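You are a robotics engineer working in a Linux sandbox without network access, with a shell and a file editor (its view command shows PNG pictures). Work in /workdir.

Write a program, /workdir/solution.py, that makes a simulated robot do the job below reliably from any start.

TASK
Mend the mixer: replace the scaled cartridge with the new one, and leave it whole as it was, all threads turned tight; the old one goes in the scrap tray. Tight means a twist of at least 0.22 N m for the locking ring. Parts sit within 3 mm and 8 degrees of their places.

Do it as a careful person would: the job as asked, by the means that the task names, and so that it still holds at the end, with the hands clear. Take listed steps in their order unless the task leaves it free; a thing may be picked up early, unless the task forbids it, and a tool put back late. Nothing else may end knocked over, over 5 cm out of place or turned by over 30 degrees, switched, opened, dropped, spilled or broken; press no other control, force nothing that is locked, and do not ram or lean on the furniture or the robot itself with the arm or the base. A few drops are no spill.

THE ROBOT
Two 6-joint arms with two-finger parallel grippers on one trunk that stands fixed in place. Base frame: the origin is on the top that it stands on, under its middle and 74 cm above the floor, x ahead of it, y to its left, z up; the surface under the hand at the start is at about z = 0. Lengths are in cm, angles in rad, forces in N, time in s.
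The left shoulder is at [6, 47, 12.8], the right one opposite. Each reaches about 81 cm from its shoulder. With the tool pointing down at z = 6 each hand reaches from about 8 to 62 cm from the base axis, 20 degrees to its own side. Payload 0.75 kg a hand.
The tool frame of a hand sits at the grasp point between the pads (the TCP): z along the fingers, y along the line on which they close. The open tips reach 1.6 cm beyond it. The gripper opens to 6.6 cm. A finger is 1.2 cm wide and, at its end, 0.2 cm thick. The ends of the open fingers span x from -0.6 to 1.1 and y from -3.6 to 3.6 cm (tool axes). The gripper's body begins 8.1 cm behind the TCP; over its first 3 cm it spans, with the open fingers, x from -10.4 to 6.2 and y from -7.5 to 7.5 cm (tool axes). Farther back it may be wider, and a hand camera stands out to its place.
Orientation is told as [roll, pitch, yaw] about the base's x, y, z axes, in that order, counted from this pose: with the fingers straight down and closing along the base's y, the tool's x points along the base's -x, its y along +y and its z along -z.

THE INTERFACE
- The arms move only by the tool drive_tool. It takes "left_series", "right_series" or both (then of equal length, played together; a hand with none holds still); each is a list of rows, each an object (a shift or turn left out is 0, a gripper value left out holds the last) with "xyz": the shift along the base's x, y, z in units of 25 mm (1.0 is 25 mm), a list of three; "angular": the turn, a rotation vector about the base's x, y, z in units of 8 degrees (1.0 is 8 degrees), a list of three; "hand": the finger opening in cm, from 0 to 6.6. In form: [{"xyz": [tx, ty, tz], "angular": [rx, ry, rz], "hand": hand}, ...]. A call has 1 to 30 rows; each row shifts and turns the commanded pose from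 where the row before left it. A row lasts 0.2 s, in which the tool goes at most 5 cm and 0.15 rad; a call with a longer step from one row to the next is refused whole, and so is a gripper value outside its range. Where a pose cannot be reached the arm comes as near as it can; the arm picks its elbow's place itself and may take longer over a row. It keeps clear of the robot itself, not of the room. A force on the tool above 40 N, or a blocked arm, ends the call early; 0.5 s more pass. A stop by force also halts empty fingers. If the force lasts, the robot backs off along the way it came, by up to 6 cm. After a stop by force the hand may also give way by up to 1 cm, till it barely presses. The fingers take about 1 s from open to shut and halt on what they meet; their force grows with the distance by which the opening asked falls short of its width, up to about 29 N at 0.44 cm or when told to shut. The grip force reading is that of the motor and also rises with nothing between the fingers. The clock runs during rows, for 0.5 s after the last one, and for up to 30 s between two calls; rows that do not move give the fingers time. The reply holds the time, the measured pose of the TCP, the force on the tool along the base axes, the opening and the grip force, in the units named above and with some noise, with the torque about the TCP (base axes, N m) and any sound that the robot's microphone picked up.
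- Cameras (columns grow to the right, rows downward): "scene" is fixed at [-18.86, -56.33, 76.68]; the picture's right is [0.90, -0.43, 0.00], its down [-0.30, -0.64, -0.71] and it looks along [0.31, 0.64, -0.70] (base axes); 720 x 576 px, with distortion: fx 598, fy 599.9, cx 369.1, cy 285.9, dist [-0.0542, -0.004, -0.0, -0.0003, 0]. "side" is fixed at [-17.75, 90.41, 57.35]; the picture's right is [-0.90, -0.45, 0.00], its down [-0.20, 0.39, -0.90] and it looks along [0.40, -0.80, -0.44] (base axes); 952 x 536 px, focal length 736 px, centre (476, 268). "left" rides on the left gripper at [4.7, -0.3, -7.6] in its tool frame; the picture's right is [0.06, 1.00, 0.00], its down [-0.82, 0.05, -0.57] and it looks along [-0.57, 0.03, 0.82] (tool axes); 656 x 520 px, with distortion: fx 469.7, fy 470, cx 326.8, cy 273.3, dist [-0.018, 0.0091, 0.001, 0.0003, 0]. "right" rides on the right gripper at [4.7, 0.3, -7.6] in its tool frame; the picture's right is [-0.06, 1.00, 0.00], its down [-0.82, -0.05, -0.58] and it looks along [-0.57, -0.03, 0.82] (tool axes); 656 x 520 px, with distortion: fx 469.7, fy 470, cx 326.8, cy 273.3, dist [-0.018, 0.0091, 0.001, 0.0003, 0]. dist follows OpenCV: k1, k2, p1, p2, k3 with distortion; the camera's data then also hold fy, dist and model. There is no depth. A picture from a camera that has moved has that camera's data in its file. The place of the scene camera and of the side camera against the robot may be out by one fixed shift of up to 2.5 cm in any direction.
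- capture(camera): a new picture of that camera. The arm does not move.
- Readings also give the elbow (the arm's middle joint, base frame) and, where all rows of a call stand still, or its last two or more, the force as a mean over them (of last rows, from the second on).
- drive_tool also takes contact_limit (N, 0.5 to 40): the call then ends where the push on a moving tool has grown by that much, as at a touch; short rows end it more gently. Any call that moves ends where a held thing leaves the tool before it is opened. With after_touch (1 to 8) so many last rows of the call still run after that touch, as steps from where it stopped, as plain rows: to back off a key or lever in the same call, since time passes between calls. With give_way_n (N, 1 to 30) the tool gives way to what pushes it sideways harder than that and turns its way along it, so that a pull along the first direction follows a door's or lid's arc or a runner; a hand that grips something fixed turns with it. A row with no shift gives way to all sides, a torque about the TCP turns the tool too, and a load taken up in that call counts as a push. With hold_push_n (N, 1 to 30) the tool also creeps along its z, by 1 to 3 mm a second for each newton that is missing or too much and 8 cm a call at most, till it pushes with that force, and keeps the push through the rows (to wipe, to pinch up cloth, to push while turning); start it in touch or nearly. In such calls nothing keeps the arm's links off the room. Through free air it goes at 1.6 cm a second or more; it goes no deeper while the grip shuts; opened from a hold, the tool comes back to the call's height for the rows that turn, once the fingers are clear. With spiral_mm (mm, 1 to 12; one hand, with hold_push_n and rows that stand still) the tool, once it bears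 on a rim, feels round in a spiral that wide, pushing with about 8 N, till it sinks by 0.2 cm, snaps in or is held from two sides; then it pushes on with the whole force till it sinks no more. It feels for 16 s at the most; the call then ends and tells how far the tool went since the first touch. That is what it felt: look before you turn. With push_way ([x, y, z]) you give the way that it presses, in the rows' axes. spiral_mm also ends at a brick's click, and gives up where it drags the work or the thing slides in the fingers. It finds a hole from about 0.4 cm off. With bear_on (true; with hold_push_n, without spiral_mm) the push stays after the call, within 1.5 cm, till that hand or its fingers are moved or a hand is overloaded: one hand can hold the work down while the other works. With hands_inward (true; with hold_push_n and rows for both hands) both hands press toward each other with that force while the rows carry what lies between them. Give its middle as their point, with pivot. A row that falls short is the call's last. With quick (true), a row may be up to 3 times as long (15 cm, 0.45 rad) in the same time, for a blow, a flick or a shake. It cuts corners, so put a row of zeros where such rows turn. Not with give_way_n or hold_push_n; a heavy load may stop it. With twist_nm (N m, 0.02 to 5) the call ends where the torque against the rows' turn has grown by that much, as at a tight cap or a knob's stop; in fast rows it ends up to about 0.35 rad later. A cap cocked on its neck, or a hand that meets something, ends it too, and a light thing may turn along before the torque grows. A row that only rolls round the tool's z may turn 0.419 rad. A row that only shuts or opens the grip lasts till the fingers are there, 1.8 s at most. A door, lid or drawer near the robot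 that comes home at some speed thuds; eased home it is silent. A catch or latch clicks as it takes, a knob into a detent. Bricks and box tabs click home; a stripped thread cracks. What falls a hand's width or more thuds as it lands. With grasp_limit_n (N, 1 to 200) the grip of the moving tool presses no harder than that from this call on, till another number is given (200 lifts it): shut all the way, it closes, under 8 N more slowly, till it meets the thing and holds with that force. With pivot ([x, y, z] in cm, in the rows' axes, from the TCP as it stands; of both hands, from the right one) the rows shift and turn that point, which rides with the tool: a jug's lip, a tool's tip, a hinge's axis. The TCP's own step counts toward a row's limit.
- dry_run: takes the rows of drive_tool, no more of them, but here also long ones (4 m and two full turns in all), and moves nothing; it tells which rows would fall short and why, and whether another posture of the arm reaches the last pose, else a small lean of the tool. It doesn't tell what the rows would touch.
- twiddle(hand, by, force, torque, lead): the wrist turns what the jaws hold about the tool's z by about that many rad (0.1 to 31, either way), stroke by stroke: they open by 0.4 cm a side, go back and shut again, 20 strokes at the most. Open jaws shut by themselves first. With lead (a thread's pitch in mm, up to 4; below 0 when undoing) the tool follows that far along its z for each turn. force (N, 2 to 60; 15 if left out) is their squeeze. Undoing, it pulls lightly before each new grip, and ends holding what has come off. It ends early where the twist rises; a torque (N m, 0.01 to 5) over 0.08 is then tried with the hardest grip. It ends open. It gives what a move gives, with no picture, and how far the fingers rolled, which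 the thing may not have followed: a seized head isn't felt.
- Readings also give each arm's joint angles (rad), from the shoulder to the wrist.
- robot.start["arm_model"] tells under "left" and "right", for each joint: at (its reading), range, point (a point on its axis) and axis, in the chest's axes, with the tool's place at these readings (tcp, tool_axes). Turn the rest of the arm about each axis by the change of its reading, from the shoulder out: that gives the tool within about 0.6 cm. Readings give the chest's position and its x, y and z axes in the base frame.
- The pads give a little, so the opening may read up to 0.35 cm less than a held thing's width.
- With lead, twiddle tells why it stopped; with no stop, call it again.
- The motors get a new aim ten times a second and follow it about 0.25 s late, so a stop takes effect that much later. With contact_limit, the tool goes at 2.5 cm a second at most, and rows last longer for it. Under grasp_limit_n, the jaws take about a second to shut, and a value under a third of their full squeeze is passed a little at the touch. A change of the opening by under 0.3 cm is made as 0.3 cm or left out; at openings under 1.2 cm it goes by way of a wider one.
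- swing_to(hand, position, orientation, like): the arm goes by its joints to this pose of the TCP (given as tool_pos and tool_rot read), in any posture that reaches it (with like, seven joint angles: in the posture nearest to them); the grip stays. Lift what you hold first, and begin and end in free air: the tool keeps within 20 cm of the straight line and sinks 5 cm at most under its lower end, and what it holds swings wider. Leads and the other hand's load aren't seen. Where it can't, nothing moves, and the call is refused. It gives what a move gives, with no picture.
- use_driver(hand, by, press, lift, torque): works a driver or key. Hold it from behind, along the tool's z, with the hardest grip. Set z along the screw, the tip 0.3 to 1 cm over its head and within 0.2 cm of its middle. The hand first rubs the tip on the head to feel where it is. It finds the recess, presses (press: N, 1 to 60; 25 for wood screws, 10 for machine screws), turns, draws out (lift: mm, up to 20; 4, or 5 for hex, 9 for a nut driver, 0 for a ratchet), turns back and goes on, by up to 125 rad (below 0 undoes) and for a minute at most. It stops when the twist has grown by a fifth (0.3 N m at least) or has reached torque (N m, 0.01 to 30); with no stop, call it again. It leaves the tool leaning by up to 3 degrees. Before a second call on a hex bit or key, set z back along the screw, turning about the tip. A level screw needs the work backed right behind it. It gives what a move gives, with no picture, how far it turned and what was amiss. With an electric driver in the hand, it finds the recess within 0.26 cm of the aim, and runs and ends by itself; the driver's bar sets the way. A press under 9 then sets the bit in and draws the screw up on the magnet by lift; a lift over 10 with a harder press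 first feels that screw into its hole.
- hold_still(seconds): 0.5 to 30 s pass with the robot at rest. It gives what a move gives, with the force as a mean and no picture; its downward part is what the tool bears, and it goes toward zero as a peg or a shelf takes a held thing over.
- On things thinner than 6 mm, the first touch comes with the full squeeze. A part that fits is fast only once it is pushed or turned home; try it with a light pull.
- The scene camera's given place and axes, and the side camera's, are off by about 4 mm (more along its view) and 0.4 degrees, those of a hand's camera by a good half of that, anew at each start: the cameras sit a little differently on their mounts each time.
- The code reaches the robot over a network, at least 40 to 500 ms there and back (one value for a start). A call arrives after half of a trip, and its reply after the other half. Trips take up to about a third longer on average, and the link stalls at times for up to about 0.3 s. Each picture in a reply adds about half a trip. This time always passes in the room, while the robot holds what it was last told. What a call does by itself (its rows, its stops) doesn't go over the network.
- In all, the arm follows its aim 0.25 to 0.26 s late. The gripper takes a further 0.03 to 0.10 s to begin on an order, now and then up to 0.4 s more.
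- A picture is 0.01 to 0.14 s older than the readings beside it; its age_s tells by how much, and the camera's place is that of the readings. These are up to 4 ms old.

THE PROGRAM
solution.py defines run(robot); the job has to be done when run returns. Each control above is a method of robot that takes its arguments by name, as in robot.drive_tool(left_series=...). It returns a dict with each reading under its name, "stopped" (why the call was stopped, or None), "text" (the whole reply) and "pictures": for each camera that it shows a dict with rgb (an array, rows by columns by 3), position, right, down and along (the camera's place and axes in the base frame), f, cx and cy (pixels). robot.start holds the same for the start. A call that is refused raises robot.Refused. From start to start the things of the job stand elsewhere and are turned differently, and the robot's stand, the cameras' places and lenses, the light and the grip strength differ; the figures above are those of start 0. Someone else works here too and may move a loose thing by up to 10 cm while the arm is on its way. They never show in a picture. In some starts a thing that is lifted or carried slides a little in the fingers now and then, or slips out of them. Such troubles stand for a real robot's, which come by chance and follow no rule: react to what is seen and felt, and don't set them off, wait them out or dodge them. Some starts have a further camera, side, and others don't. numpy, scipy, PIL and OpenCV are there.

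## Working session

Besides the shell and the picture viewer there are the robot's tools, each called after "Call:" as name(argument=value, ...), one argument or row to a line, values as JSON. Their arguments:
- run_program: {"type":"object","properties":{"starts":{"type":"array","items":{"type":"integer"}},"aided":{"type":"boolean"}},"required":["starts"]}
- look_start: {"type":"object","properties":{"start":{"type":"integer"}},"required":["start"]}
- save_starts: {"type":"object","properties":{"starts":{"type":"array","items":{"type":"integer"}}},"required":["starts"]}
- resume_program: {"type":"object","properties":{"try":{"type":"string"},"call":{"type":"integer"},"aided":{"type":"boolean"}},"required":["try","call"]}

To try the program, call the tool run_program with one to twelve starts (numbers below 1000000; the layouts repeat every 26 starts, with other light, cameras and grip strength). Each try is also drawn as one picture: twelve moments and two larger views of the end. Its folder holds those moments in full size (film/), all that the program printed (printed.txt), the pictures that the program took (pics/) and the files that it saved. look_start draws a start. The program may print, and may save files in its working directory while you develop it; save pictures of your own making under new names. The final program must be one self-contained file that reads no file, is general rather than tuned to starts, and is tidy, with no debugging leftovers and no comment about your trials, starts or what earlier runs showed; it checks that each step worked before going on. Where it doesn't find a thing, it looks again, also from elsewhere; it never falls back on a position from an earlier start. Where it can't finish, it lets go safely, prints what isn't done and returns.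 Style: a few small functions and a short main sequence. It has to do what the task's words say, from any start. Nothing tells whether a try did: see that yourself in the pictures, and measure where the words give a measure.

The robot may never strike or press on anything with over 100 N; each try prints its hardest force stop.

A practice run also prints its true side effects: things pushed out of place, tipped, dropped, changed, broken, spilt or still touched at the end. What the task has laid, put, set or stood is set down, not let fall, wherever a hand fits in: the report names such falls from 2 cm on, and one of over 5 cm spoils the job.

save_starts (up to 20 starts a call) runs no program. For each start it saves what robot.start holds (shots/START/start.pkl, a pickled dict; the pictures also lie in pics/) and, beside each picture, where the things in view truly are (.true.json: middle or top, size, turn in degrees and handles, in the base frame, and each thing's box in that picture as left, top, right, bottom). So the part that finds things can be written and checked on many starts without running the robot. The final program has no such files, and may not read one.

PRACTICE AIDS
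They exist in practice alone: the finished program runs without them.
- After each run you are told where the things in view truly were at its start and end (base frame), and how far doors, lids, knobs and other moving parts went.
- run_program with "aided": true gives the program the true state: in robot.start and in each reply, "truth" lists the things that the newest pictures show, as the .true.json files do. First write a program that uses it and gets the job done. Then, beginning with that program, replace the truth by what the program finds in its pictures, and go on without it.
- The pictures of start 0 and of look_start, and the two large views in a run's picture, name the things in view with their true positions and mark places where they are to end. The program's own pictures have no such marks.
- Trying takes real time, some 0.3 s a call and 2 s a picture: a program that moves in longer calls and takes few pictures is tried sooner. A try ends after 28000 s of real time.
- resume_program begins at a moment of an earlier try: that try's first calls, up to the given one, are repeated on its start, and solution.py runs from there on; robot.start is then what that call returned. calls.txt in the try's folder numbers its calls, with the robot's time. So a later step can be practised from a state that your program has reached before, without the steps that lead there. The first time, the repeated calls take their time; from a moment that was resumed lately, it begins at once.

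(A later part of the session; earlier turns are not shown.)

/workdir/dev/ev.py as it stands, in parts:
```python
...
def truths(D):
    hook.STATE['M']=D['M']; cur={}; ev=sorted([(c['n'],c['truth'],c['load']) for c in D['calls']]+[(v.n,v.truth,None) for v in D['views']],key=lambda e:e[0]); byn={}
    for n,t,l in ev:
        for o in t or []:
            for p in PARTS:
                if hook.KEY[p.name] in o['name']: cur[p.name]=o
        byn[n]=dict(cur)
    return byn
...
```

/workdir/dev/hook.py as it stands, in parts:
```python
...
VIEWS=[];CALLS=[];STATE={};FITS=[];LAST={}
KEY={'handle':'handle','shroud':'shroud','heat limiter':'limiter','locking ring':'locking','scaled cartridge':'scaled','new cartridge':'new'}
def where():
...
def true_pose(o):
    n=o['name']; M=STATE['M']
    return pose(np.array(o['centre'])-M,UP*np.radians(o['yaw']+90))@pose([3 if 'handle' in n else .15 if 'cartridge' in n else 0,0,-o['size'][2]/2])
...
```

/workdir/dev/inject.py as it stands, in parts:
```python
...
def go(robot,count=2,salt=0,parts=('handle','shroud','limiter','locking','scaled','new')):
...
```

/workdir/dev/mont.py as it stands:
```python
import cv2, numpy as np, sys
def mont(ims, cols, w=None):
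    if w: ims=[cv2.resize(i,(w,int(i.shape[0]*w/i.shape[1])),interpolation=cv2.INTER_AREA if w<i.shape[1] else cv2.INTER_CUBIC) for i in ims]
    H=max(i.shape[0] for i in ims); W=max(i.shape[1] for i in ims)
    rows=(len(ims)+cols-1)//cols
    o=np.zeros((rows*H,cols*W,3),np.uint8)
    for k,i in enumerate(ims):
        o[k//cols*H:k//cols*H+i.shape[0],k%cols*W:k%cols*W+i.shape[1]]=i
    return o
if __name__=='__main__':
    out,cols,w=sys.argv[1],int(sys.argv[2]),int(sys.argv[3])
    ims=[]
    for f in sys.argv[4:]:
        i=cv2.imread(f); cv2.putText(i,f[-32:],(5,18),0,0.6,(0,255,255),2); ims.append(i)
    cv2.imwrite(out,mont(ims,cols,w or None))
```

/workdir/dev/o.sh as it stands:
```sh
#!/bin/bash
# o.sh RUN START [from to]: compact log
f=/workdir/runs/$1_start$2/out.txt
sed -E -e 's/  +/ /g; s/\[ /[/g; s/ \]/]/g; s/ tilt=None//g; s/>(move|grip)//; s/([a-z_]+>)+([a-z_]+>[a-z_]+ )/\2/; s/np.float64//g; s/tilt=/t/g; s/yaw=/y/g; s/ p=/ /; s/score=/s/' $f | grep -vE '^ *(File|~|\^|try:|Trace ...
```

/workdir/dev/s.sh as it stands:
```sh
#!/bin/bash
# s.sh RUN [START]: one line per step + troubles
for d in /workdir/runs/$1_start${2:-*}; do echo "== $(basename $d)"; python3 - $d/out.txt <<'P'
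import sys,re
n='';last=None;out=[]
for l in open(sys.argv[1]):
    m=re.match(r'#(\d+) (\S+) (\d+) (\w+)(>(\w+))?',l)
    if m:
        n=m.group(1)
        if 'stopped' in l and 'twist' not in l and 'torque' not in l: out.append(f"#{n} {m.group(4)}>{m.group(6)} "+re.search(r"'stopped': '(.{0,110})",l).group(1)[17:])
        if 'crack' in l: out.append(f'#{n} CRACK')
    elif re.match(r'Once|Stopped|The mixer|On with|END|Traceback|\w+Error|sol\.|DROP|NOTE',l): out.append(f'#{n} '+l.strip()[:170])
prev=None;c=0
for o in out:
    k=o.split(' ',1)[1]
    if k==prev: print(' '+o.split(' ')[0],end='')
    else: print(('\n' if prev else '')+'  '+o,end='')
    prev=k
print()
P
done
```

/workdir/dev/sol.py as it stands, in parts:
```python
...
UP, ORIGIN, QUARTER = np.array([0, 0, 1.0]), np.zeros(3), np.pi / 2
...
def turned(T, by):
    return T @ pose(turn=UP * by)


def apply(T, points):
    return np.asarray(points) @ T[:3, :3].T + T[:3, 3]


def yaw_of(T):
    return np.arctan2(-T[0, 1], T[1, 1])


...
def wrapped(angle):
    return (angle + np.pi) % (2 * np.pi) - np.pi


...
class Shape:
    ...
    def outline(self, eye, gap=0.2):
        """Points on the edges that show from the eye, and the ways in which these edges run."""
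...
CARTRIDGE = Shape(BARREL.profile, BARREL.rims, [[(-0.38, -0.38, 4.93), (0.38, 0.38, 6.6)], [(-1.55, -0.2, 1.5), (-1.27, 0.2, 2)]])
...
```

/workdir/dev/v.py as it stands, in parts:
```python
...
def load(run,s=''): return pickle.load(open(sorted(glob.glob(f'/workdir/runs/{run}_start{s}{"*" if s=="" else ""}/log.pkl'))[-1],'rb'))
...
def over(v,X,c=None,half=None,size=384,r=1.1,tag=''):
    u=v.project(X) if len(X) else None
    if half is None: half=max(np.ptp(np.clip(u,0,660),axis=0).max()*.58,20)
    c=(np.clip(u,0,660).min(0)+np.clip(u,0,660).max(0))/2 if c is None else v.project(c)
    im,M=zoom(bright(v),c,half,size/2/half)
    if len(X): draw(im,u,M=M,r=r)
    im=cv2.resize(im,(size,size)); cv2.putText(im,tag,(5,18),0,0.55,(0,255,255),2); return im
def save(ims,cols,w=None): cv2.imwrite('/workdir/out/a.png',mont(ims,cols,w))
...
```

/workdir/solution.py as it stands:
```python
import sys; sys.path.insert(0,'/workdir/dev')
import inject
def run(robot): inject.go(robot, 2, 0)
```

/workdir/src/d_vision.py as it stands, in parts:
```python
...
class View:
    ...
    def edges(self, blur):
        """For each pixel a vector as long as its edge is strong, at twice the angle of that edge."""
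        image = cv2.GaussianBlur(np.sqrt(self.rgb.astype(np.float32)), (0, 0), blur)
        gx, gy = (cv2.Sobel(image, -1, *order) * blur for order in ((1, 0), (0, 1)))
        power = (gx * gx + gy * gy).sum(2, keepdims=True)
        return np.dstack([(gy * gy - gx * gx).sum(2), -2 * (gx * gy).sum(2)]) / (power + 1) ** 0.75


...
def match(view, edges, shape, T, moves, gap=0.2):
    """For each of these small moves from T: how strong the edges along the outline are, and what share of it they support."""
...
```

```bash
cd /workdir/dev; python3 - <<'P'
from v import *
import hook,ev
ims=[]
for run,s,i in (('024',16,53),('023',0,50),('024',18,69),('024',2,56)):
    D=load(run,s); tr=ev.truths(D)
    for f in D['fits']:
        if f['view']==i:
            v=D['views'][i]; T=f['T']; G=hook.true_pose(tr[v.n]['new cartridge']); print(np.degrees(yaw_of(T)),np.degrees(yaw_of(G)),T[:3,3],G[:3,3],f['score'])
            T2=turned(T,round(wrapped(yaw_of(G)-yaw_of(T))/QUARTER)*QUARTER)
            ims.append(over(v,apply(T2,CARTRIDGE.outline(apply(inv(T2),v.eye))[0]),c=apply(T,UP*3),half=75,size=400,r=1.2))
            print([round(float(match(v,v.edges(1.2),CARTRIDGE,turned(T2,np.radians(a)),np.zeros((1,6)))[0][0]),2) for a in range(-15,16,3)])
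save(ims,4)
P
```

```text
106.31779932330261 -165.00000000000003 [  6.25 -10.06  -0.01] [  6.26 -10.14   0.  ] 0.9105057855731289
[2.04, 2.06, 2.11, 2.16, 2.18, 2.2, 2.19, 2.2, 2.15, 2.1, 2.06]
106.63439028546186 -80.0 [  7.87 -10.06   0.04] [ 7.83 -9.95  0.  ] 0.8390576687608078
[2.03, 2.08, 2.16, 2.17, 2.15, 2.12, 2.08, 2.03, 1.97, 1.89, 1.86]
60.209051727529015 -127.00000000000001 [11.78 -7.17 -0.03] [11.81 -7.12  0.  ] 0.9232808192779972
[2.4, 2.47, 2.5, 2.5, 2.47, 2.42, 2.36, 2.29, 2.24, 2.16, 2.14]
173.94840434380706 -91.0 [ -3.23 -19.22  -0.01] [ -3.2  -19.25   0.  ] 0.9417841562372605
[1.91, 1.99, 2.09, 2.17, 2.25, 2.32, 2.39, 2.4, 2.31, 2.19, 2.12]
```

View /workdir/out/a.png

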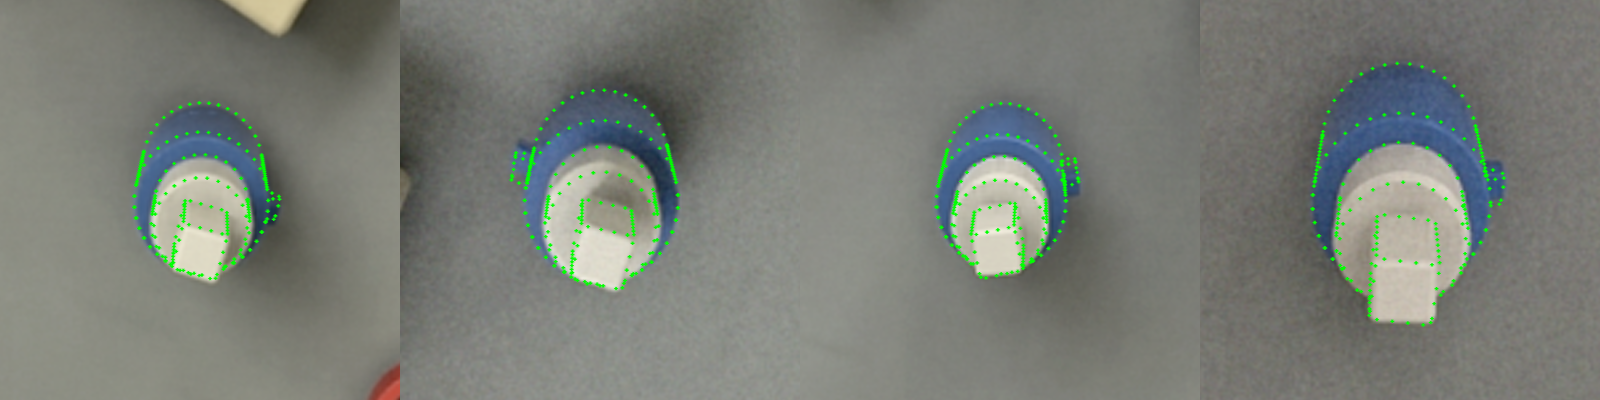

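Call:
run_program(
  starts=[3,4,6,8,9,10],
  aided=true,
)

```text
start 3: the program ran to its end; ended at 1436 s after 625 calls; force stops 0; side effects: mx old was dropped, not set down; picture: runs/025_start3/film.png
truly, at the start (base frame, cm): new cartridge middle [21.6, 2.6, 3.3], turned -23.0 degrees; mixer shroud middle [16.0, 12.0, 13.0], turned -90.0 degrees; mixer handle middle [13.0, 12.0, 16.5], turned -90.0 degrees; scrap top [20.0, -23.0, 0.4], turned -94.0 degrees; mixer leaflet middle [33.6, 51.7, 13.3], turned -73.0 degrees; notebook middle [47.0, -36.0, 0.7], turned -82.0 degrees; scrap tray middle [20.0, -23.0, 1.4], turned -94.0 degrees
truly, at the end (base frame, cm): new cartridge middle [21.6, 2.6, 3.3], turned -23.0 degrees; heat limiter middle [14.4, 25.5, 0.5], turned -150.0 degrees; locking ring middle [36.7, 16.6, 1.4], turned 45.0 degrees; mixer shroud middle [29.5, 10.5, 2.2], turned -91.0 degrees; mixer handle middle [27.2, 21.6, 1.2], turned -135.0 degrees; scaled cartridge middle [5.7, 30.6, 1.4], turned 84.0 degrees; scrap top [20.0, -23.0, 0.4], turned -94.0 degrees; scrap tray middle [20.0, -23.0, 1.4], turned -94.0 degrees; mixer leaflet middle [33.6, 51.7, 13.3], turned -73.0 degrees; notebook middle [47.0, -36.0, 0.7], turned -82.0 degrees; marker pen middle [49.0, -21.0, 0.9], turned -15.0 degrees

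start 4: the program ran to its end; ended at 1118 s after 739 calls; force stops 0; side effects: none; picture: runs/025_start4/film.png
truly, at the start (base frame, cm): new cartridge middle [21.3, -1.1, 3.3], turned -79.0 degrees; mixer shroud middle [16.0, 12.0, 13.0], turned -90.0 degrees; mixer handle middle [13.0, 12.0, 16.5], turned -90.0 degrees; scrap top [20.0, -23.0, 0.4], turned -94.0 degrees; mixer leaflet middle [48.2, 40.4, 13.3], turned -94.0 degrees; notebook middle [47.0, -36.0, 0.7], turned -82.0 degrees; scrap tray middle [20.0, -23.0, 1.4], turned -94.0 degrees
truly, at the end (base frame, cm): new cartridge middle [15.8, 12.0, 13.5], turned -89.0 degrees; heat limiter middle [15.8, 25.6, 0.5], turned -15.0 degrees; locking ring middle [26.3, 30.0, 2.0], turned -45.0 degrees; mixer shroud middle [29.5, 12.1, 2.2], turned -90.0 degrees; mixer handle middle [27.2, 22.8, 1.2], turned -133.0 degrees; scaled cartridge middle [20.5, -22.5, 3.7], turned 61.0 degrees; scrap top [20.0, -23.0, 0.4], turned -94.0 degrees; scrap tray middle [20.0, -23.0, 1.4], turned -94.0 degrees; mixer leaflet middle [48.2, 40.4, 13.3], turned -94.0 degrees; notebook middle [47.0, -36.0, 0.7], turned -82.0 degrees

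start 6: the program ran to its end; ended at 1060 s after 677 calls; force stops 0; side effects: none; picture: runs/025_start6/film.png
truly, at the start (base frame, cm): new cartridge middle [3.0, -19.9, 3.3], turned 148.0 degrees; mixer shroud middle [16.0, 12.0, 13.0], turned -90.0 degrees; mixer handle middle [13.0, 12.0, 16.5], turned -90.0 degrees; scrap top [20.2, -6.6, 0.4], turned -85.0 degrees; mixer leaflet middle [41.3, 49.0, 13.3], turned -83.0 degrees; notebook middle [47.0, -36.0, 0.7], turned -82.0 degrees; scrap tray middle [20.2, -6.6, 1.4], turned -85.0 degrees
truly, at the end (base frame, cm): new cartridge middle [15.9, 12.0, 13.5], turned -89.0 degrees; mixer shroud middle [16.0, 12.0, 13.0], turned -91.0 degrees; mixer handle middle [13.0, 12.0, 16.5], turned -90.0 degrees; scaled cartridge middle [20.4, -6.1, 3.7], turned -178.0 degrees; scrap top [20.2, -6.6, 0.4], turned -85.0 degrees; scrap tray middle [20.2, -6.6, 1.4], turned -85.0 degrees; mixer leaflet middle [41.3, 49.0, 13.3], turned -83.0 degrees; notebook middle [47.0, -36.0, 0.7], turned -82.0 degrees; marker pen middle [49.0, -21.0, 0.9], turned -15.0 degrees

start 8: the program ran to its end; ended at 1086 s after 691 calls; force stops 0; side effects: none; picture: runs/025_start8/film.png
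truly, at the start (base frame, cm): new cartridge middle [13.8, -8.0, 3.3], turned -165.0 degrees; mixer shroud middle [16.0, 12.0, 13.0], turned -90.0 degrees; mixer handle middle [13.0, 12.0, 16.5], turned -90.0 degrees; scrap top [20.0, -23.0, 0.4], turned -94.0 degrees; mixer leaflet middle [43.4, 40.3, 13.3], turned -79.0 degrees; notebook middle [47.0, -36.0, 0.7], turned -82.0 degrees; scrap tray middle [20.0, -23.0, 1.4], turned -94.0 degrees
truly, at the end (base frame, cm): new cartridge middle [15.8, 12.0, 13.5], turned -90.0 degrees; mixer shroud middle [16.0, 12.0, 13.0], turned -89.0 degrees; mixer handle middle [13.0, 12.0, 16.5], turned -90.0 degrees; scaled cartridge middle [20.1, -22.2, 3.7], turned -38.0 degrees; scrap top [20.0, -23.0, 0.4], turned -94.0 degrees; scrap tray middle [20.0, -23.0, 1.4], turned -94.0 degrees; mixer leaflet middle [43.4, 40.3, 13.3], turned -79.0 degrees; notebook middle [47.0, -36.0, 0.7], turned -82.0 degrees

start 9: the program ran to its end; ended at 986 s after 675 calls; force stops 0; side effects: none; picture: runs/025_start9/film.png
truly, at the start (base frame, cm): new cartridge middle [17.2, -18.0, 3.3], turned 53.0 degrees; mixer shroud middle [16.0, 12.0, 13.0], turned -90.0 degrees; mixer handle middle [13.0, 12.0, 16.5], turned -90.0 degrees; scrap top [21.0, -3.9, 0.4], turned 179.0 degrees; mixer leaflet middle [46.7, 42.1, 13.3], turned -92.0 degrees; notebook middle [47.0, -36.0, 0.7], turned -82.0 degrees
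truly, at the end (base frame, cm): new cartridge middle [15.8, 12.0, 13.5], turned -94.0 degrees; mixer shroud middle [16.0, 12.0, 13.0], turned -90.0 degrees; mixer handle middle [13.0, 12.0, 16.5], turned -90.0 degrees; scaled cartridge middle [20.8, -3.7, 3.7], turned -167.0 degrees; scrap top [21.0, -3.9, 0.4], turned 179.0 degrees; mixer leaflet middle [46.7, 42.1, 13.3], turned -92.0 degrees; scrap tray middle [21.0, -3.9, 1.4], turned 179.0 degrees; notebook middle [47.0, -36.0, 0.7], turned -82.0 degrees

start 10: the program ran to its end; ended at 1128 s after 786 calls; force stops 0; side effects: none; picture: runs/025_start10/film.png
truly, at the start (base frame, cm): new cartridge middle [8.8, -7.7, 3.3], turned -23.0 degrees; mixer shroud middle [16.0, 7.0, 13.0], turned -90.0 degrees; mixer handle middle [13.0, 7.0, 16.5], turned -90.0 degrees; scrap top [20.0, -28.0, 0.4], turned -94.0 degrees; scrap tray middle [20.0, -28.0, 1.4], turned -94.0 degrees; mixer leaflet middle [32.4, 43.0, 13.3], turned -108.0 degrees; marker pen middle [49.0, -26.0, 0.9], turned -15.0 degrees
truly, at the end (base frame, cm): new cartridge middle [15.9, 7.0, 13.5], turned -88.0 degrees; mixer shroud middle [16.0, 7.0, 13.0], turned -90.0 degrees; mixer handle middle [13.0, 7.0, 16.5], turned -90.0 degrees; scaled cartridge middle [20.6, -28.4, 3.7], turned -37.0 degrees; scrap top [20.0, -28.0, 0.4], turned -94.0 degrees; scrap tray middle [20.0, -28.0, 1.4], turned -94.0 degrees; mixer leaflet middle [32.4, 43.0, 13.3], turned -108.0 degrees; notebook middle [47.0, -41.0, 0.7], turned -82.0 degrees; marker pen middle [49.0, -26.0, 0.9], turned -15.0 degrees
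```

```bash
cd /workdir; dev/s.sh 025 | cut -c1-260
```

```text
== 025_start10
  # NOTE plan [('limiter', 'set_down+travel', 1), ('new', 'put_on+descend', 3)]
  #140 DROP ('limiter', 'set_down+travel', 1) row 11 of 23
  #141 set_aside>set_down (practice drop): the held thing left the tool'} T: limiter [-13.     3.8    0.05] yaw=12 tilt
  #141 Once more, as the heat limiter has slipped out of the fingers.
  #350 DROP ('new', 'put_on+descend', 3) row 0 of 1
  #351 refit>put_on (practice drop): the held thing left the tool'} T: new [ 0.25 -0.17 10.8 ] yaw=13 tilt=6
  #351 Once more, as the new cartridge has slipped out of the fingers.
  #712 Once more, as the handle is no longer there.
  #781 The mixer is mended.
  #782 END real 728 calls 782
== 025_start3
  # NOTE plan [('scaled', 'take+lift', 3), ('new', 'put_on+descend', 3)]
  #265 DROP ('scaled', 'take+lift', 3) row 0 of 1
  #266 scrap>take (practice drop): the held thing left the tool'} T: sca [-0.05  0.1  10.2 ] yaw=0 tilt=3
  #266 Once more, as the scaled cartridge has slipped out of the fingers.
  #311 Once more, as the fingers missed the scaled cartridge. #345 #377
  #429 Once more, as the scaled cartridge is no longer there. #452
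  #552 Once more, as the fingers missed the scaled cartridge.
  #622 Stopped, as the scaled cartridge is nowhere to be seen. Not done: scrap the scaled cartridge, refit the new cartridge, refit the locking ring, refit the heat limiter, ref
  #623 END real 999 calls 623
== 025_start4
  # NOTE plan [('locking', 'set_down+travel', 1), ('shroud', 'take+lift', 2)]
  #70 set_aside>set_down (left hand): the held thing left the tool; the commanded pose is now the measured one'} T: ha
  #70 Once more, as the handle has slipped out of the fingers.
  #104 DROP ('shroud', 'take+lift', 2) row 0 of 1
  #105 remove>take (practice drop): the held thing left the tool'} 
  #223 DROP ('locking', 'set_down+travel', 1) row 3 of 15
  #224 set_aside>set_down (practice drop): the held thing left the tool'} T: ring [ 27.9 -16.3   0. ] yaw=84 tilt=180 |
  #224 Once more, as the locking ring has slipped out of the fingers.
  #719 Stopped, as the locking ring does not get to its place. Not done: refit the locking ring, refit the heat limiter, refit the shroud, refit the handle
  #735 END real 718 calls 735
== 025_start6
  # NOTE plan [('limiter', 'take+lift', 2), ('scaled', 'take+lift', 3)]
  #132 DROP ('limiter', 'take+lift', 2) row 0 of 1
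  #133 remove>take (practice drop): the held thing left the tool'} T: limiter [ 0.    0.1  13.95] yaw=0 tilt=0
  #133 Once more, as the heat limiter has slipped out of the fingers.
  #281 DROP ('scaled', 'take+lift', 3) row 0 of 1
  #282 scrap>take (practice drop): the held thing left the tool'} T: sca [ 0.05  0.1  10.2 ] yaw=0 tilt=1
  #282 Once more, as the scaled cartridge has slipped out of the fingers.
  #672 The mixer is mended.
  #673 END real 628 calls 673
== 025_start8
  # NOTE plan [('limiter', 'set_down+travel', 1), ('scaled', 'take+lift', 3)]
  #142 DROP ('limiter', 'set_down+travel', 1) row 7 of 15
  #143 set_aside>set_down (practice drop): the held thing left the tool'} T: limiter [24.7  -5.6   0.05] yaw=-39 tilt=0
  #143 Once more, as the heat limiter has slipped out of the fingers.
  #273 DROP ('scaled', 'take+lift', 3) row 0 of 1
  #274 scrap>take (practice drop): the held thing left the tool'} T: sca [-0.05  0.   10.2 ] yaw=1 tilt=0
  #274 Once more, as the scaled cartridge has slipped out of the fingers.
  #686 The mixer is mended.
  #687 END real 633 calls 687
== 025_start9
  # NOTE plan [('handle', 'put_on+travel', 1), ('limiter', 'put_on+travel', 1)]
  #477 DROP ('limiter', 'put_on+travel', 1) row 0 of 12
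  #478 refit>put_on (practice drop): the held thing left the tool'} T: limiter [ 3.2  13.9   0.05] yaw=31 tilt=0
  #478 Once more, as the heat limiter has slipped out of the fingers.
  #588 DROP ('handle', 'put_on+travel', 1) row 10 of 28
  #589 refit>put_on (practice drop): the held thing left the tool'} T: handle [8.63 4.44 0.05] yaw=-99 tilt=180
  #589 Once more, as the handle has slipped out of the fingers.
  #670 The mixer is mended.
  #671 END real 571 calls 671
```

```bash
cd /workdir
W=200 dev/o.sh 025 3 264 470 | grep -v "push\|>roll\|>steer\|VIEW [0-9]* [a-z_>]* $" | sed -E 's/ F=\[[^]]*\]//; s/ Tz=[^ ]*//' | head -90
```

```text
#264 l 418 take>lift [-0.06 -0.01 15.22] t[0. -0.1] y-1 w=1.65 foot=[0.08 0.01 10.18] 
#265 l 419 take>lift [-0.04 -0.01 16.49] t[-0.2 0.6] y-1 w=1.65 foot=[0.08 0.07 11.45] T: sca [-0.05 0.1 11.5] y0 t0
DROP ('scaled', 'take+lift', 3) row 0 of 1
#266 l 423 take>lift [-0.22 0.16 17.76] t[-0.6 0.5] y-1 w=0.69 foot=[-0.13 0.23 12.73] {'stopped': 'stopped in row 1 (practice drop): the held thing left the tool'} T: sca [-0.0
Once more, as the scaled cartridge has slipped out of the fingers.
#267 l 427 park>travel [0.22 18.05 29.4] t[-0.7 1.3] y-90 w=0.69 T: sca [0. 17.85 21.7] y-90 t3
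#268 r 430 look_from>travel [1.22 -40.07 25.68] t[0.5 0.9] y59 w=6.6 T: sca [0. 17.85 21.8] y-90 t3
#270 r 432 park>travel [-0.12 -40.72 29.4] t[-0.4 -0.7] y91 w=6.6 T: sca [0. 17.85 21.8] y-90 t2
#271 l 435 look_from>travel [-0.37 1.81 21.62] t[0.2 -0.7] y-75 w=6.57 {'heard': 'thud'} T: sca [-10.45 18.62 -1.9] y174 t90
 locate rtridge v46 [-0.29 0.86 12.97] y-2.3 t[-2.9 12.2] up=1.0 s0.70
#273 l 444 look_from>travel [-0.15 0.52 24.47] t[-0.2 0.5] y149 w=6.57 
#275 l 448 look_from>travel [-0.02 -0.07 25.03] t[-0.1 -0.1] y-121 w=6.57 
#277 l 452 look_from>travel [-0.11 -0.1 25.06] t[-0.1 -0.1] y-29 w=6.57 
#279 l 456 look_from>travel [-0.1 -0.05 24.93] t[-0. -0.2] y63 w=6.57 
 locate rtridge v47 [1.14 0.08 15.17] y-8.8 t[5. -8.9] up=1.0 s0.79
 locate rtridge v48 [0.06 0.19 10.52] y0.1 t[1.6 2.3] up=1.0 s0.67
 locate rtridge v49 [-0.28 0.21 10.27] y-4.7 t[1.1 -1.] up=1.0 s0.67
 locate rtridge v50 [-0.54 -0.44 14.77] y5.1 t[-2.4 -13.4] up=1.0 s0.80
#281 l 484 look_from>travel [-0.61 1.9 20.97] t[-0. 0.4] y-74 w=6.57 
 locate rtridge v51 [0.09 0.68 12.66] y6.6 t[-10.8 13.6] up=1.0 s0.68
#283 l 490 look_from>travel [0.65 2.12 21.15] t[0.1 0.] y-73 w=6.57 
 locate rtridge v52 [0.18 0.42 12.49] y-2.4 t[-6.5 14.8] up=1.0 s0.75
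#285 l 496 look_from>travel [-0.82 0.97 20.98] t[0.2 -0.2] y-75 w=6.57 
 locate rtridge v53 [-0.31 0.54 13.07] y-3.0 t[-5.7 16.1] up=1.0 s0.77
 best_grasp ((0.0), (0.0))
#287 l 503 reach_for>travel [-0.81 1.58 21.54] t[-0.5 0.5] y-2 w=3.67 
 refine v54 [-0.68 -0.58 13.13] y-12.4 t[-6. 16.] up=1.0 s0.55
 refine v55 [-1.46 -0.68 13.] y-19.3 t[-6. 15.8] up=1.0 s0.49
#296 l 510 reach_for>close_on [-1.85 0.59 17.81] t[-0.1 -0.2] y-17 w=0.0 
#297 l 511 reach_for>close_on [-1.85 0.57 17.79] t[-0.1 -0.2] y-17 w=3.6 
#298 l 512 reach_for>close_on [-1.94 0.83 18.45] t[-0.2 0.9] y-17 w=3.6 
#301 l 515 reach_for>close_on [-1.9 0.27 17.87] t[0.1 -0.2] y-17 w=0.0 
#302 l 516 reach_for>close_on [-1.89 0.37 17.74] t[-0. 0.2] y-17 w=3.6 
#303 l 517 reach_for>close_on [-1.95 0.54 18.27] t[-0.2 1.] y-17 w=3.6 
#306 l 520 reach_for>close_on [-1.95 0.09 17.63] t[0. -0.7] y-17 w=0.0 
#307 l 522 reach_for>close_on [-1.94 0.22 17.6] t[0.1 -0.6] y-17 w=3.6 
#308 l 522 reach_for>close_on [-1.99 0.4 18.41] t[0. -0.] y-17 w=3.6 
Once more, as the fingers missed the scaled cartridge.
#312 l 529 park>travel [0.22 17.99 29.37] t[-0.3 1.3] y-90 w=3.6 
#313 r 531 look_from>travel [1.05 -39.98 25.66] t[0.7 0.9] y60 w=6.6 
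#315 r 534 park>travel [0.05 -40.74 29.49] t[-0.6 -0.8] y90 w=6.6 
#316 l 537 look_from>travel [-1.77 1.79 21.51] t[0.2 -0.9] y-77 w=6.6 
 locate rtridge v57 [-0.04 -0.28 10.6] y-8.2 t[-3.6 14.9] up=1.0 s0.66
#318 l 544 look_from>travel [-3.46 -0.28 20.69] t[-0.3 0.2] y14 w=6.6 
 locate rtridge v58 [-0.62 0.02 12.28] y3.4 t[-17.1 -6.7] up=0.9 s0.73
 best_grasp ((0.0), (0.0))
#320 l 549 reach_for>travel [-2.32 -0.56 21.24] t[0.2 0.1] y2 w=3.6 
 refine v59 [-0.75 0.11 12.31] y4.8 t[-17. -6.6] up=0.9 s0.67
 refine v60 [-0.81 0.15 12.38] y7.7 t[-17.1 -6.4] up=0.9 s0.68
#331 l 558 reach_for>close_on [-2.15 -0.37 17.21] t[0.2 -0.7] y7 w=0.0 
#332 l 559 reach_for>close_on [-2.29 -0.37 17.2] t[0.3 -0.5] y7 w=3.6 
#333 l 560 reach_for>close_on [-2.36 -0.09 17.7] t[0. 0.5] y7 w=3.6 
#336 l 563 reach_for>close_on [-2.07 -0.67 17.22] t[0.2 -0.5] y7 w=0.0 
#337 l 564 reach_for>close_on [-2.07 -0.65 17.19] t[0.2 -0.5] y7 w=3.6 
#338 l 565 reach_for>close_on [-2.12 -0.39 17.73] t[-0.1 0.5] y7 w=3.6 
#341 l 568 reach_for>close_on [-1.94 -0.82 17.29] t[0.3 -0.5] y7 w=0.0 
#342 l 569 reach_for>close_on [-1.94 -0.86 17.26] t[0.3 -0.6] y7 w=3.6 
#343 l 570 reach_for>close_on [-2.03 -0.58 17.67] t[0. 0.5] y7 w=3.6 
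Once more, as the fingers missed the scaled cartridge.
#346 l 577 park>travel [0.19 18.12 29.47] t[-0.5 1.3] y-90 w=3.6 
#347 r 579 look_from>travel [1.19 -40.19 25.67] t[0.5 1.] y60 w=6.6 
#349 r 581 park>travel [-0.12 -40.69 29.38] t[-0.5 -0.9] y90 w=6.6 
#350 l 584 look_from>travel [-1.32 1.48 21.59] t[0.2 -1.1] y-76 w=6.6 
 locate rtridge v62 [0.5 -0.05 10.73] y-10.5 t[-12.5 9.6] up=1.0 s0.67
 best_grasp ((0.0), (0.0))
#352 l 591 reach_for>travel [-0.67 0.73 19.66] t[-0.2 -0.] y-9 w=3.6 
 refine v63 [0.17 -0.45 10.81] y-14.2 t[-12.3 9.6] up=1.0 s0.69
 refine v64 [-0.22 -0.27 10.79] y-18.6 t[-12.4 9.6] up=1.0 s0.61
#362 l 599 reach_for>close_on [-1.16 0.53 15.77] t[0.2 0.2] y-17 w=0.0 
#363 l 600 reach_for>close_on [-1.19 0.54 15.64] t[0.2 0.2] y-17 w=3.6 
#364 l 601 reach_for>close_on [-1.3 0.82 16.14] t[-0.2 1.4] y-17 w=3.6 
#367 l 604 reach_for>close_on [-1.11 0.25 15.72] t[0.3 -0.7] y-17 w=0.0 
#368 l 605 reach_for>close_on [-1.17 0.32 15.7] t[0.3 -0.5] y-17 w=3.6 
#369 l 606 reach_for>close_on [-1.21 0.54 16.29] t[-0. 0.5] y-17 w=3.6 
#372 l 609 reach_for>close_on [-1. 0.22 15.36] t[0.9 -1.4] y-17 w=0.0 
#373 l 610 reach_for>close_on [-1.08 0.19 15.39] t[0.6 -1.4] y-17 w=3.6 
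#374 l 611 reach_for>close_on [-1.11 0.57 16.19] t[0.6 -0.7] y-17 w=3.6 
Once more, as the fingers missed the scaled cartridge.
#378 l 618 park>travel [0.16 18.1 29.37] t[-0.4 1.2] y-89 w=3.6 
#379 r 620 look_from>travel [1.11 -39.94 25.63] t[0.6 0.7] y60 w=6.6 
#381 r 622 park>travel [0.15 -40.93 29.38] t[-0.6 -0.9] y90 w=6.6 
#382 l 625 look_from>travel [-0.51 2. 21.75] t[0.3 -1.1] y-75 w=6.6 
 locate rtridge v66 [-0.02 0.99 13.26] y1.5 t[-8.2 12.8] up=1.0 s0.65
#384 l 633 look_from>travel [-2.74 -0.22 20.38] t[-0.1 0.4] y16 w=6.6 
 locate rtridge v67 [-0.72 -0.08 12.47] y4.7 t[-16.6 -6.5] up=1.0 s0.71
#386 l 643 look_from>travel [-1.2 0.03 24.24] t[-0.1 0.3] y-179 w=6.6 
#387 l 645 look_from>travel [-0.96 0.11 24.95] t[-0. 0.4] y147 w=6.6 
#389 l 649 look_from>travel [-0.61 0.05 25.22] t[0.1 -0.1] y-122 w=6.6 
#391 l 653 look_from>travel [-0.41 0.02 25.27] t[-0.3 -0.2] y-30 w=6.6 
#393 l 657 look_from>travel [-0.39 -0.05 25.01] t[-0.1 -0.4] y63 w=6.6 
```

```bash
cd /workdir; W=200 dev/o.sh 025 4 222 560 | grep -v "push\|>roll\|>steer\|VIEW [0-9]* [a-z_>]* $" | sed -E 's/ F=\[[^]]*\]//; s/ Tz=[^ ]*//' | awk '/^#/{n=substr($1,2)+0} n<250||n>440' | head -80
```

```text
#222 l 446 take>lift [-0.16 0.1 20.19] t[-0.5 0.8] y94 w=3.92 foot=[-0.26 0.05 17.8] T: ring [-0.1 0. 17.9] y-138 t2
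#223 l 446 take>lift [-0.09 0.15 21.35] t[-0.6 0.9] y94 w=3.92 foot=[-0.19 0.1 18.96] T: ring [-0.1 0. 19.] y-138 t2
DROP ('locking', 'set_down+travel', 1) row 3 of 15
#224 l 451 set_down>travel [5.7 -3.52 21.79] t[0.2 -0.1] y75 w=0.0 foot=[5.61 -3.58 19.41] {'stopped': 'stopped in row 1 (practice drop): the held thing left the tool'} T: ri
Once more, as the locking ring has slipped out of the fingers.
#225 l 456 look_from>travel [5.07 -1.69 20.04] t[-0.8 1.8] y-68 w=6.59 
 locate ng ring v48 [5.7 -3.52 0.] y-0.0 t[0. 0.] up=1.0 s0.00
#227 l 460 look_from>travel [3.91 -3.75 21.36] t[0.1 -0.9] y23 w=6.59 
 locate ng ring v49 [5.7 -3.52 0.] y-0.0 t[0. 0.] up=1.0 s0.00
#229 l 468 look_from>travel [5.01 -3.65 24.38] t[0.2 0.6] y-172 w=6.59 
#230 l 469 look_from>travel [5.21 -3.65 25.21] t[0.3 0.6] y154 w=6.59 
#232 l 473 look_from>travel [5.93 -3.56 25.07] t[-0.1 -0.2] y-115 w=6.59 
#234 l 477 look_from>travel [5.76 -3.48 24.71] t[-0.6 0.2] y-23 w=6.59 
#236 l 481 look_from>travel [5.88 -3.41 24.7] t[0.1 0.3] y70 w=6.59 
 locate ng ring v50 [5.7 -3.52 0.] y-0.0 t[0. 0.] up=1.0 s0.00
 locate ng ring v51 [2.1 -29.56 2.08] y159.5 t[-53.7 20.] up=-0.0 s0.56
 locate ng ring v52 [27.68 -16.43 2.87] y0.0 t[-0. -0.] up=-1.0 s1.00
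 locate ng ring v53 [5.7 -3.52 0.] y-0.0 t[0. 0.] up=1.0 s0.00
#238 l 490 look_from>travel [-0.49 1.92 21.54] t[0. -0.5] y-74 w=6.59 
 locate ng ring v54 [0.29 0.31 14.77] y-3.0 t[-12.2 24.2] up=0.9 s0.45
#240 l 496 look_from>travel [-1.95 0.01 21.] t[-0. -0.4] y16 w=6.59 
 locate ng ring v55 [-0.18 -0.38 11.45] y-0.4 t[-18.3 2.3] up=0.9 s0.62
#242 l 502 park>travel [0.93 16.76 30.3] t[0.1 -0.2] y-90 w=6.59 
#243 r 504 look_from>travel [0.06 -31.33 15.5] t[0.1 0.1] y70 w=6.59 
 locate ng ring v56 [2.38 -30.47 1.93] y174.7 t[-57. 5.3] up=-0.0 s0.59
#245 r 510 look_from>travel [2.15 -29.59 14.48] t[-0.1 -0.3] y161 w=6.59 
 locate ng ring v57 [1.48 -28.84 2.01] y-93.0 t[-3. -57.2] up=-0.0 s0.53
#247 r 517 look_from>travel [26.23 -17.94 11.92] t[-0.1 0.2] y49 w=6.59 
 locate ng ring v58 [27.85 -16.52 2.94] y0.0 t[0.1 0.1] up=-1.0 s0.97
#249 r 523 look_from>travel [1.09 -40.11 24.47] t[0.1 0.3] y58 w=6.59 
#442 l 781 reach_for>travel [9.84 18.8 7.79] t[1.1 -0.7] y46 w=5.87 
 refine v83 [8.42 17.92 2.02] y45.7 t[40. 41.] up=0.0 s0.98
 refine v84 [8.45 17.94 2.11] y45.7 t[40. 41.] up=-0.0 s0.96
#453 l 790 reach_for>close_on [9.6 19.2 2.74] t[-0.2 0.1] y46 w=3.87 T: ring [9.2 19. 0.6] y45 t90
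#454 l 792 refit>take [9.25 19.51 5.88] t[-1.3 0.9] y46 w=3.87 foot=[8.09 18.26 5.26] T: ring [8.9 19.4 3.7] y45 t90
#455 l 794 set_down>travel [11.12 18.13 8.55] t[1.1 -0.7] y45 w=3.87 foot=[9.97 16.87 7.91] T: ring [10.8 18. 6.4] y45 t89
#468 l 805 set_down>let_go [10.64 18.32 2.73] t[-0.1 -0.3] y45 w=5.87 
#469 l 806 set_down>let_go [10.28 18.74 6.11] t[-0.9 0.8] y44 w=5.87 
#470 l 810 look_from>travel [9.24 19.18 15.17] t[-0. -0.3] y-40 w=6.58 
 locate ng ring v85 [9.37 16.88 1.93] y44.6 t[40.8 40.2] up=-0.0 s0.98
 best_grasp ((0.0), (0.0))
#472 l 815 reach_for>travel [10.64 17.74 7.47] t[0.9 -0.8] y44 w=5.87 
 refine v86 [9.48 16.96 1.99] y44.8 t[40.7 40.3] up=0.0 s0.98
 refine v87 [9.5 16.99 2.05] y44.5 t[40.9 40.2] up=-0.0 s0.95
#482 l 823 reach_for>close_on [10.75 18.16 2.85] t[0.2 -0.1] y45 w=3.87 T: ring [10.3 18. 0.6] y45 t90
#483 l 824 refit>take [10.26 18.52 5.99] t[-1.4 1.1] y45 w=3.87 foot=[8.99 17.37 5.19] T: ring [9.9 18.4 3.7] y45 t90
#484 l 827 set_down>travel [11.15 17.91 8.63] t[1.6 -0.9] y45 w=3.87 foot=[9.92 16.73 7.81] T: ring [10.8 17.8 6.3] y45 t90
#496 l 837 set_down>let_go [10.72 18.15 2.86] t[-0.1 -0.1] y45 w=5.87 
#497 l 838 set_down>let_go [10.35 18.45 6.01] t[-1.1 0.8] y45 w=5.87 
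#498 l 842 look_from>travel [9.06 19.3 15.13] t[-0.1 0.1] y-40 w=6.58 
 locate ng ring v88 [11.48 18.79 1.91] y-134.4 t[-40.1 -40.9] up=0.0 s0.98
 best_grasp ((0.0), (0.0))
#500 l 847 reach_for>travel [10.7 17.41 7.66] t[0.9 -1.] y-135 w=5.87 
 refine v89 [11.55 18.86 2.13] y-135.6 t[-41. -40.1] up=0.0 s0.80
 refine v90 [11.58 18.79 2.16] y-137.7 t[-42.4 -38.6] up=0.0 s0.68
#512 l 857 reach_for>close_on [10.41 17.77 3.03] t[-0.1 -0.1] y-137 w=3.87 T: ring [10.4 18. 0.6] y43 t90
#513 l 858 refit>take [9.91 18.15 6.29] t[-1.2 0.8] y-137 w=3.87 foot=[11.07 19.18 5.41] T: ring [9.9 18.4 3.8] y43 t90
#514 l 865 set_down>travel [10.86 17.96 12.81] t[0.5 -0.1] y44 w=3.87 foot=[9.72 16.9 11.93] T: ring [10.6 17.8 10.3] y-135 t90
#515 l 866 set_down>travel [11.2 17.74 8.69] t[1.1 -0.7] y45 w=3.87 foot=[10.07 16.67 7.81] T: ring [10.9 17.6 6.2] y-135 t90
#527 l 876 set_down>let_go [10.51 18.09 3.01] t[0.2 0.2] y45 w=5.87 T: ring [10.1 17.9 0.6] y-134 t90
#528 l 877 set_down>let_go [10.1 18.39 6.33] t[-0.6 0.8] y45 w=5.87 
#529 l 881 look_from>travel [9.05 19.06 15.13] t[-0.3 -0.2] y-41 w=6.58 
 locate ng ring v91 [11.28 18.77 1.9] y-134.0 t[-39.8 -41.2] up=0.0 s0.98
 best_grasp ((0.0), (0.0))
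#531 l 887 reach_for>travel [10.45 17.44 7.57] t[0.8 -0.6] y-134 w=5.87 
 refine v92 [11.28 18.8 1.96] y-133.7 t[-39.6 -41.4] up=0.0 s0.96
 refine v93 [11.26 18.82 1.97] y-133.5 t[-39.4 -41.6] up=0.0 s0.91
#542 l 896 reach_for>close_on [10.1 17.69 2.7] t[-0. -0.] y-134 w=3.87 T: ring [10.1 18. 0.6] y-134 t90
#543 l 897 refit>take [9.72 17.99 5.92] t[-1.1 0.9] y-134 w=3.87 foot=[10.87 19.13 5.19] T: ring [9.8 18.3 3.8] y-134 t90
#544 l 904 set_down>travel [11.12 17.82 10.88] t[1.3 -0.9] y44 w=3.87 foot=[9.94 16.71 10.15] T: ring [10.7 17.6 8.8] y45 t90
#545 l 905 set_down>travel [11.03 17.9 8.53] t[1.3 -0.8] y45 w=3.87 foot=[9.85 16.79 7.79] T: ring [10.6 17.7 6.4] y45 t90
#558 l 916 set_down>let_go [10.65 18.16 2.67] t[-0.1 -0.2] y45 w=5.87 
#559 l 916 set_down>let_go [10.33 18.37 6.01] t[-1.1 0.5] y45 w=5.87 
#560 l 920 look_from>travel [9.3 19.33 15.19] t[-0.1 0.1] y-40 w=6.58 
```

```bash
cd /workdir; f() { W=200 dev/o.sh $@ | grep -v "push\|>roll\|>steer\|VIEW [0-9]* [a-z_>]* $" | sed -E 's/ F=\[[^]]*\]//; s/ Tz=[^ ]*//'; }; f 025 10 700 735; echo; f 025 9 596 650 | tail -32; grep -n "handle \[" runs/025_start10/out.txt | sed -E 's/.*#([0-9]+) .*(handle \[[^|]*).*/\1 \2/' | awk '$1>70' | head -12
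```

```text
#705 l 952 put_on>let_go [-0.07 0.02 12.89] t[0.5 1.1] y0 w=6.42 
#706 l 953 put_on>let_go [-0.09 -0.03 15.65] t[0.1 2.5] y0 w=6.42 
#707 l 956 look_from>travel [-0.5 1.77 21.18] t[-1.3 -1.] y-76 w=6.42 
 locate shroud v94 [0.01 0.01 10.76] y-0.0 t[-0.2 0.5] up=1.0 s0.84
#709 l 961 look_from>travel [14.04 6.27 16.38] t[0.8 -1.6] y-55 w=6.42 
 locate handle v95 [14.9 4.61 0.01] y-46.4 t[0. 0.1] up=1.0 s0.88
 best_grasp ((0.0), (0.0))
#711 l 967 reach_for>travel [15.03 4.81 6.2] t[0.2 0.2] y-46 w=5.9 T: handle [15.23 3.49 -0.05] y-42 t0
#712 VIEW 96 take>reach_for T: handle [16.26 0.35 0.05] y-38 t0
 refine v96 [15.54 5.39 -0.04] y-46.4 t[-0. 0.1] up=1.0 s0.25
Once more, as the handle is no longer there.
#713 l 970 look_from>travel [13.72 6.34 13.69] t[-1.2 1.5] y-55 w=6.59 T: handle [17.2 -2.6 0.05] y-30 t0
 locate handle v97 [12.1 1.14 0.03] y160.9 t[0. -0.] up=1.0 s0.37
#715 l 977 look_from>travel [13.56 3.41 15.75] t[1.8 0.5] y36 w=6.59 
 locate handle v98 [11.87 2.51 -0.01] y149.2 t[0. -0.] up=1.0 s0.27
#717 l 987 look_from>travel [14.46 3.95 23.58] t[-2.6 -0.1] y-159 w=6.59 
#718 l 989 look_from>travel [14.74 4.13 24.96] t[-2.4 0.8] y168 w=6.59 
#720 l 993 look_from>travel [15.34 4.13 24.41] t[-0.1 -1.6] y-101 w=6.59 
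#722 l 997 look_from>travel [15.17 4.72 24.94] t[1.5 0.5] y-9 w=6.59 
#724 l 1001 look_from>travel [14.77 4.83 25.53] t[0.2 1.] y82 w=6.59 
 locate handle v99 [7.38 4.9 -0.04] y93.9 t[0. 0.] up=1.0 s0.65
 locate handle v100 [17.26 -2.63 0.03] y-30.3 t[0.1 0.1] up=1.0 s0.83
 locate handle v101 [17.22 -2.75 -0.02] y-31.0 t[0. 0.1] up=1.0 s0.88
 locate handle v102 [5.89 18.4 2.28] y-19.0 t[0.1 0.] up=-1.0 s0.50
#726 l 1037 look_from>travel [6.64 6.51 20.82] t[-0.7 -1.8] y-63 w=6.59 
 locate handle v103 [7. 8.32 -0.04] y89.6 t[-0.1 -0.] up=1.0 s0.53
#728 l 1045 look_from>travel [5.59 4.35 21.05] t[1.2 1.] y27 w=6.59 
 locate handle v104 [8.85 2.15 0.01] y150.2 t[-0. 0.] up=1.0 s0.53
#730 l 1054 look_from>travel [16. -1.52 14.39] t[-1.6 -0.6] y-57 w=6.59 
 locate handle v105 [17.28 -2.65 0.] y-29.3 t[-0.1 -0.] up=1.0 s0.88
#732 l 1061 look_from>travel [-1.03 28.28 25.3] t[1.1 -1.5] y-54 w=6.59 
 locate handle v106 [2.75 19.94 -0.04] y142.6 t[-0.1 0.] up=1.0 s0.55
#734 l 1069 look_from>travel [1.22 15.07 22.28] t[1.5 1.2] y37 w=6.59 
 locate handle v107 [2.88 19.35 2.27] y-18.5 t[0. 0.] up=-1.0 s0.49
 best_grasp ((0.0), (0.0))

 refine v80 [9.73 10.21 2.38] y-98.8 t[-0. -0.3] up=-1.0 s0.87
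#604 l 895 reach_for>close_on [9.87 10.65 1.74] t[-5.7 -39.6] y82 w=3.91 T: handle [8.63 4.34 -0.05] y-99 t180
#605 l 896 refit>take [9.48 10.7 5.3] t[-6.5 -39.4] y82 w=3.91 foot=[9.34 10.26 5.94] T: handle [8.23 4.44 3.55] y-99 t179
#606 l 903 set_down>travel [14.05 20.13 12.47] t[-0.5 8.9] y96 w=3.91 foot=[14.05 19.34 12.48] T: handle [14.41 15.52 8.15] y-84 t127
#607 l 906 set_down>travel [14.16 20.26 12.13] t[34.1 34.9] y45 w=3.91 foot=[13.73 19.95 11.54] T: handle [12.58 19.18 7.45] y-135 t77
#611 l 909 set_aside>set_down [12.79 18.79 6.82] t[30.7 30.6] y44 w=3.91 foot=[12.29 18.42 6.33] T: handle [11.98 18.48 2.65] y-135 t53
#612 l 910 set_aside>set_down [11.78 17.84 6.51] t[23.7 24.] y45 w=3.9 foot=[11.22 17.4 6.16] T: handle [10.95 17.51 2.35] y-133 t48
#613 l 912 set_aside>set_down [10.74 16.47 5.68] t[16.6 16.3] y46 w=3.88 foot=[10.14 15.98 5.5] T: handle [10.05 16.24 1.85] y-128 t40
#614 l 913 set_aside>set_down [10.05 15.68 4.02] t[9.1 8.5] y45 w=3.88 foot=[9.43 15.18 3.99] T: handle [9.58 15.44 0.75] y-125 t26
#615 l 914 set_aside>set_down [9. 14.91 2.42] t[0.8 -0.7] y45 w=3.86 foot=[8.39 14.43 2.56] T: handle [8.48 14.64 -0.15] y-125 t15
#620 l 918 set_down>let_go [8.75 14.95 2.14] t[-0. -0.5] y45 w=5.94 T: handle [8.18 14.34 0.05] y-125 t0
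#621 l 919 set_down>let_go [8.45 15.24 5.48] t[-0.9 0.2] y45 w=5.94 
#622 l 924 look_from>travel [7.54 16.41 15.18] t[0.4 -0.6] y-46 w=6.6 
 locate handle v81 [8.28 14.29 -0.04] y-125.3 t[0. 0.] up=1.0 s0.82
 best_grasp ((0.0), (0.0))
#624 l 932 reach_for>travel [8.77 14.19 6.93] t[0.5 -1.] y-125 w=5.9 
 refine v82 [8.29 14.35 -0.02] y-126.8 t[-0.1 0.] up=1.0 s0.78
 refine v83 [8.32 14.32 0.04] y-124.7 t[-0.1 0.] up=1.0 s0.89
#638 l 944 reach_for>close_on [8.28 14.54 2.01] t[-0.2 0.4] y-125 w=3.89 T: handle [7.99 14.5 0.05] y-127 t0
#639 l 945 refit>take [8.07 14.78 5.34] t[-1.1 1.5] y-125 w=3.89 foot=[8.07 14.6 3.37] T: handle [7.79 14.8 3.35] y-127 t1
#640 l 951 put_on>travel [0.14 -0.45 21.07] t[0.7 -1.5] y0 w=3.89 foot=[0.33 -0.34 19.1] T: handle [0.3 -0.35 19.05] y-1 t1
#641 VIEW 84 put_on>check_hold T: handle [0.3 -0.35 18.95] y-1 t1
 refine v84 [0.3 -0.4 19.07] y-1.1 t[-0.5 0.7] up=1.0 s0.71
71 handle [14.92  4.58  0.45] yaw=-45 tilt=0
72 handle [14.92  4.58  0.25] yaw=-45 tilt=0
73 handle [14.92  4.68  0.05] yaw=-45 tilt=0
75 handle [14.92  4.58  0.05] yaw=-45 tilt=0
77 handle [14.82  4.68  0.05] yaw=-45 tilt=0
711 handle [15.23  3.49 -0.05] yaw=-42 tilt=0
712 handle [16.26  0.35  0.05] yaw=-38 tilt=0
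713 handle [17.2  -2.6   0.05] yaw=-30 tilt=0
746 handle [17.32 -2.55  0.05] yaw=-29 tilt=0
747 handle [17.02 -2.05  2.25] yaw=-29 tilt=2
748 handle [ 0.2  -0.2  18.85] yaw=0 tilt=1
750 handle [-0.1  -0.1  18.55] yaw=0 tilt=0
```

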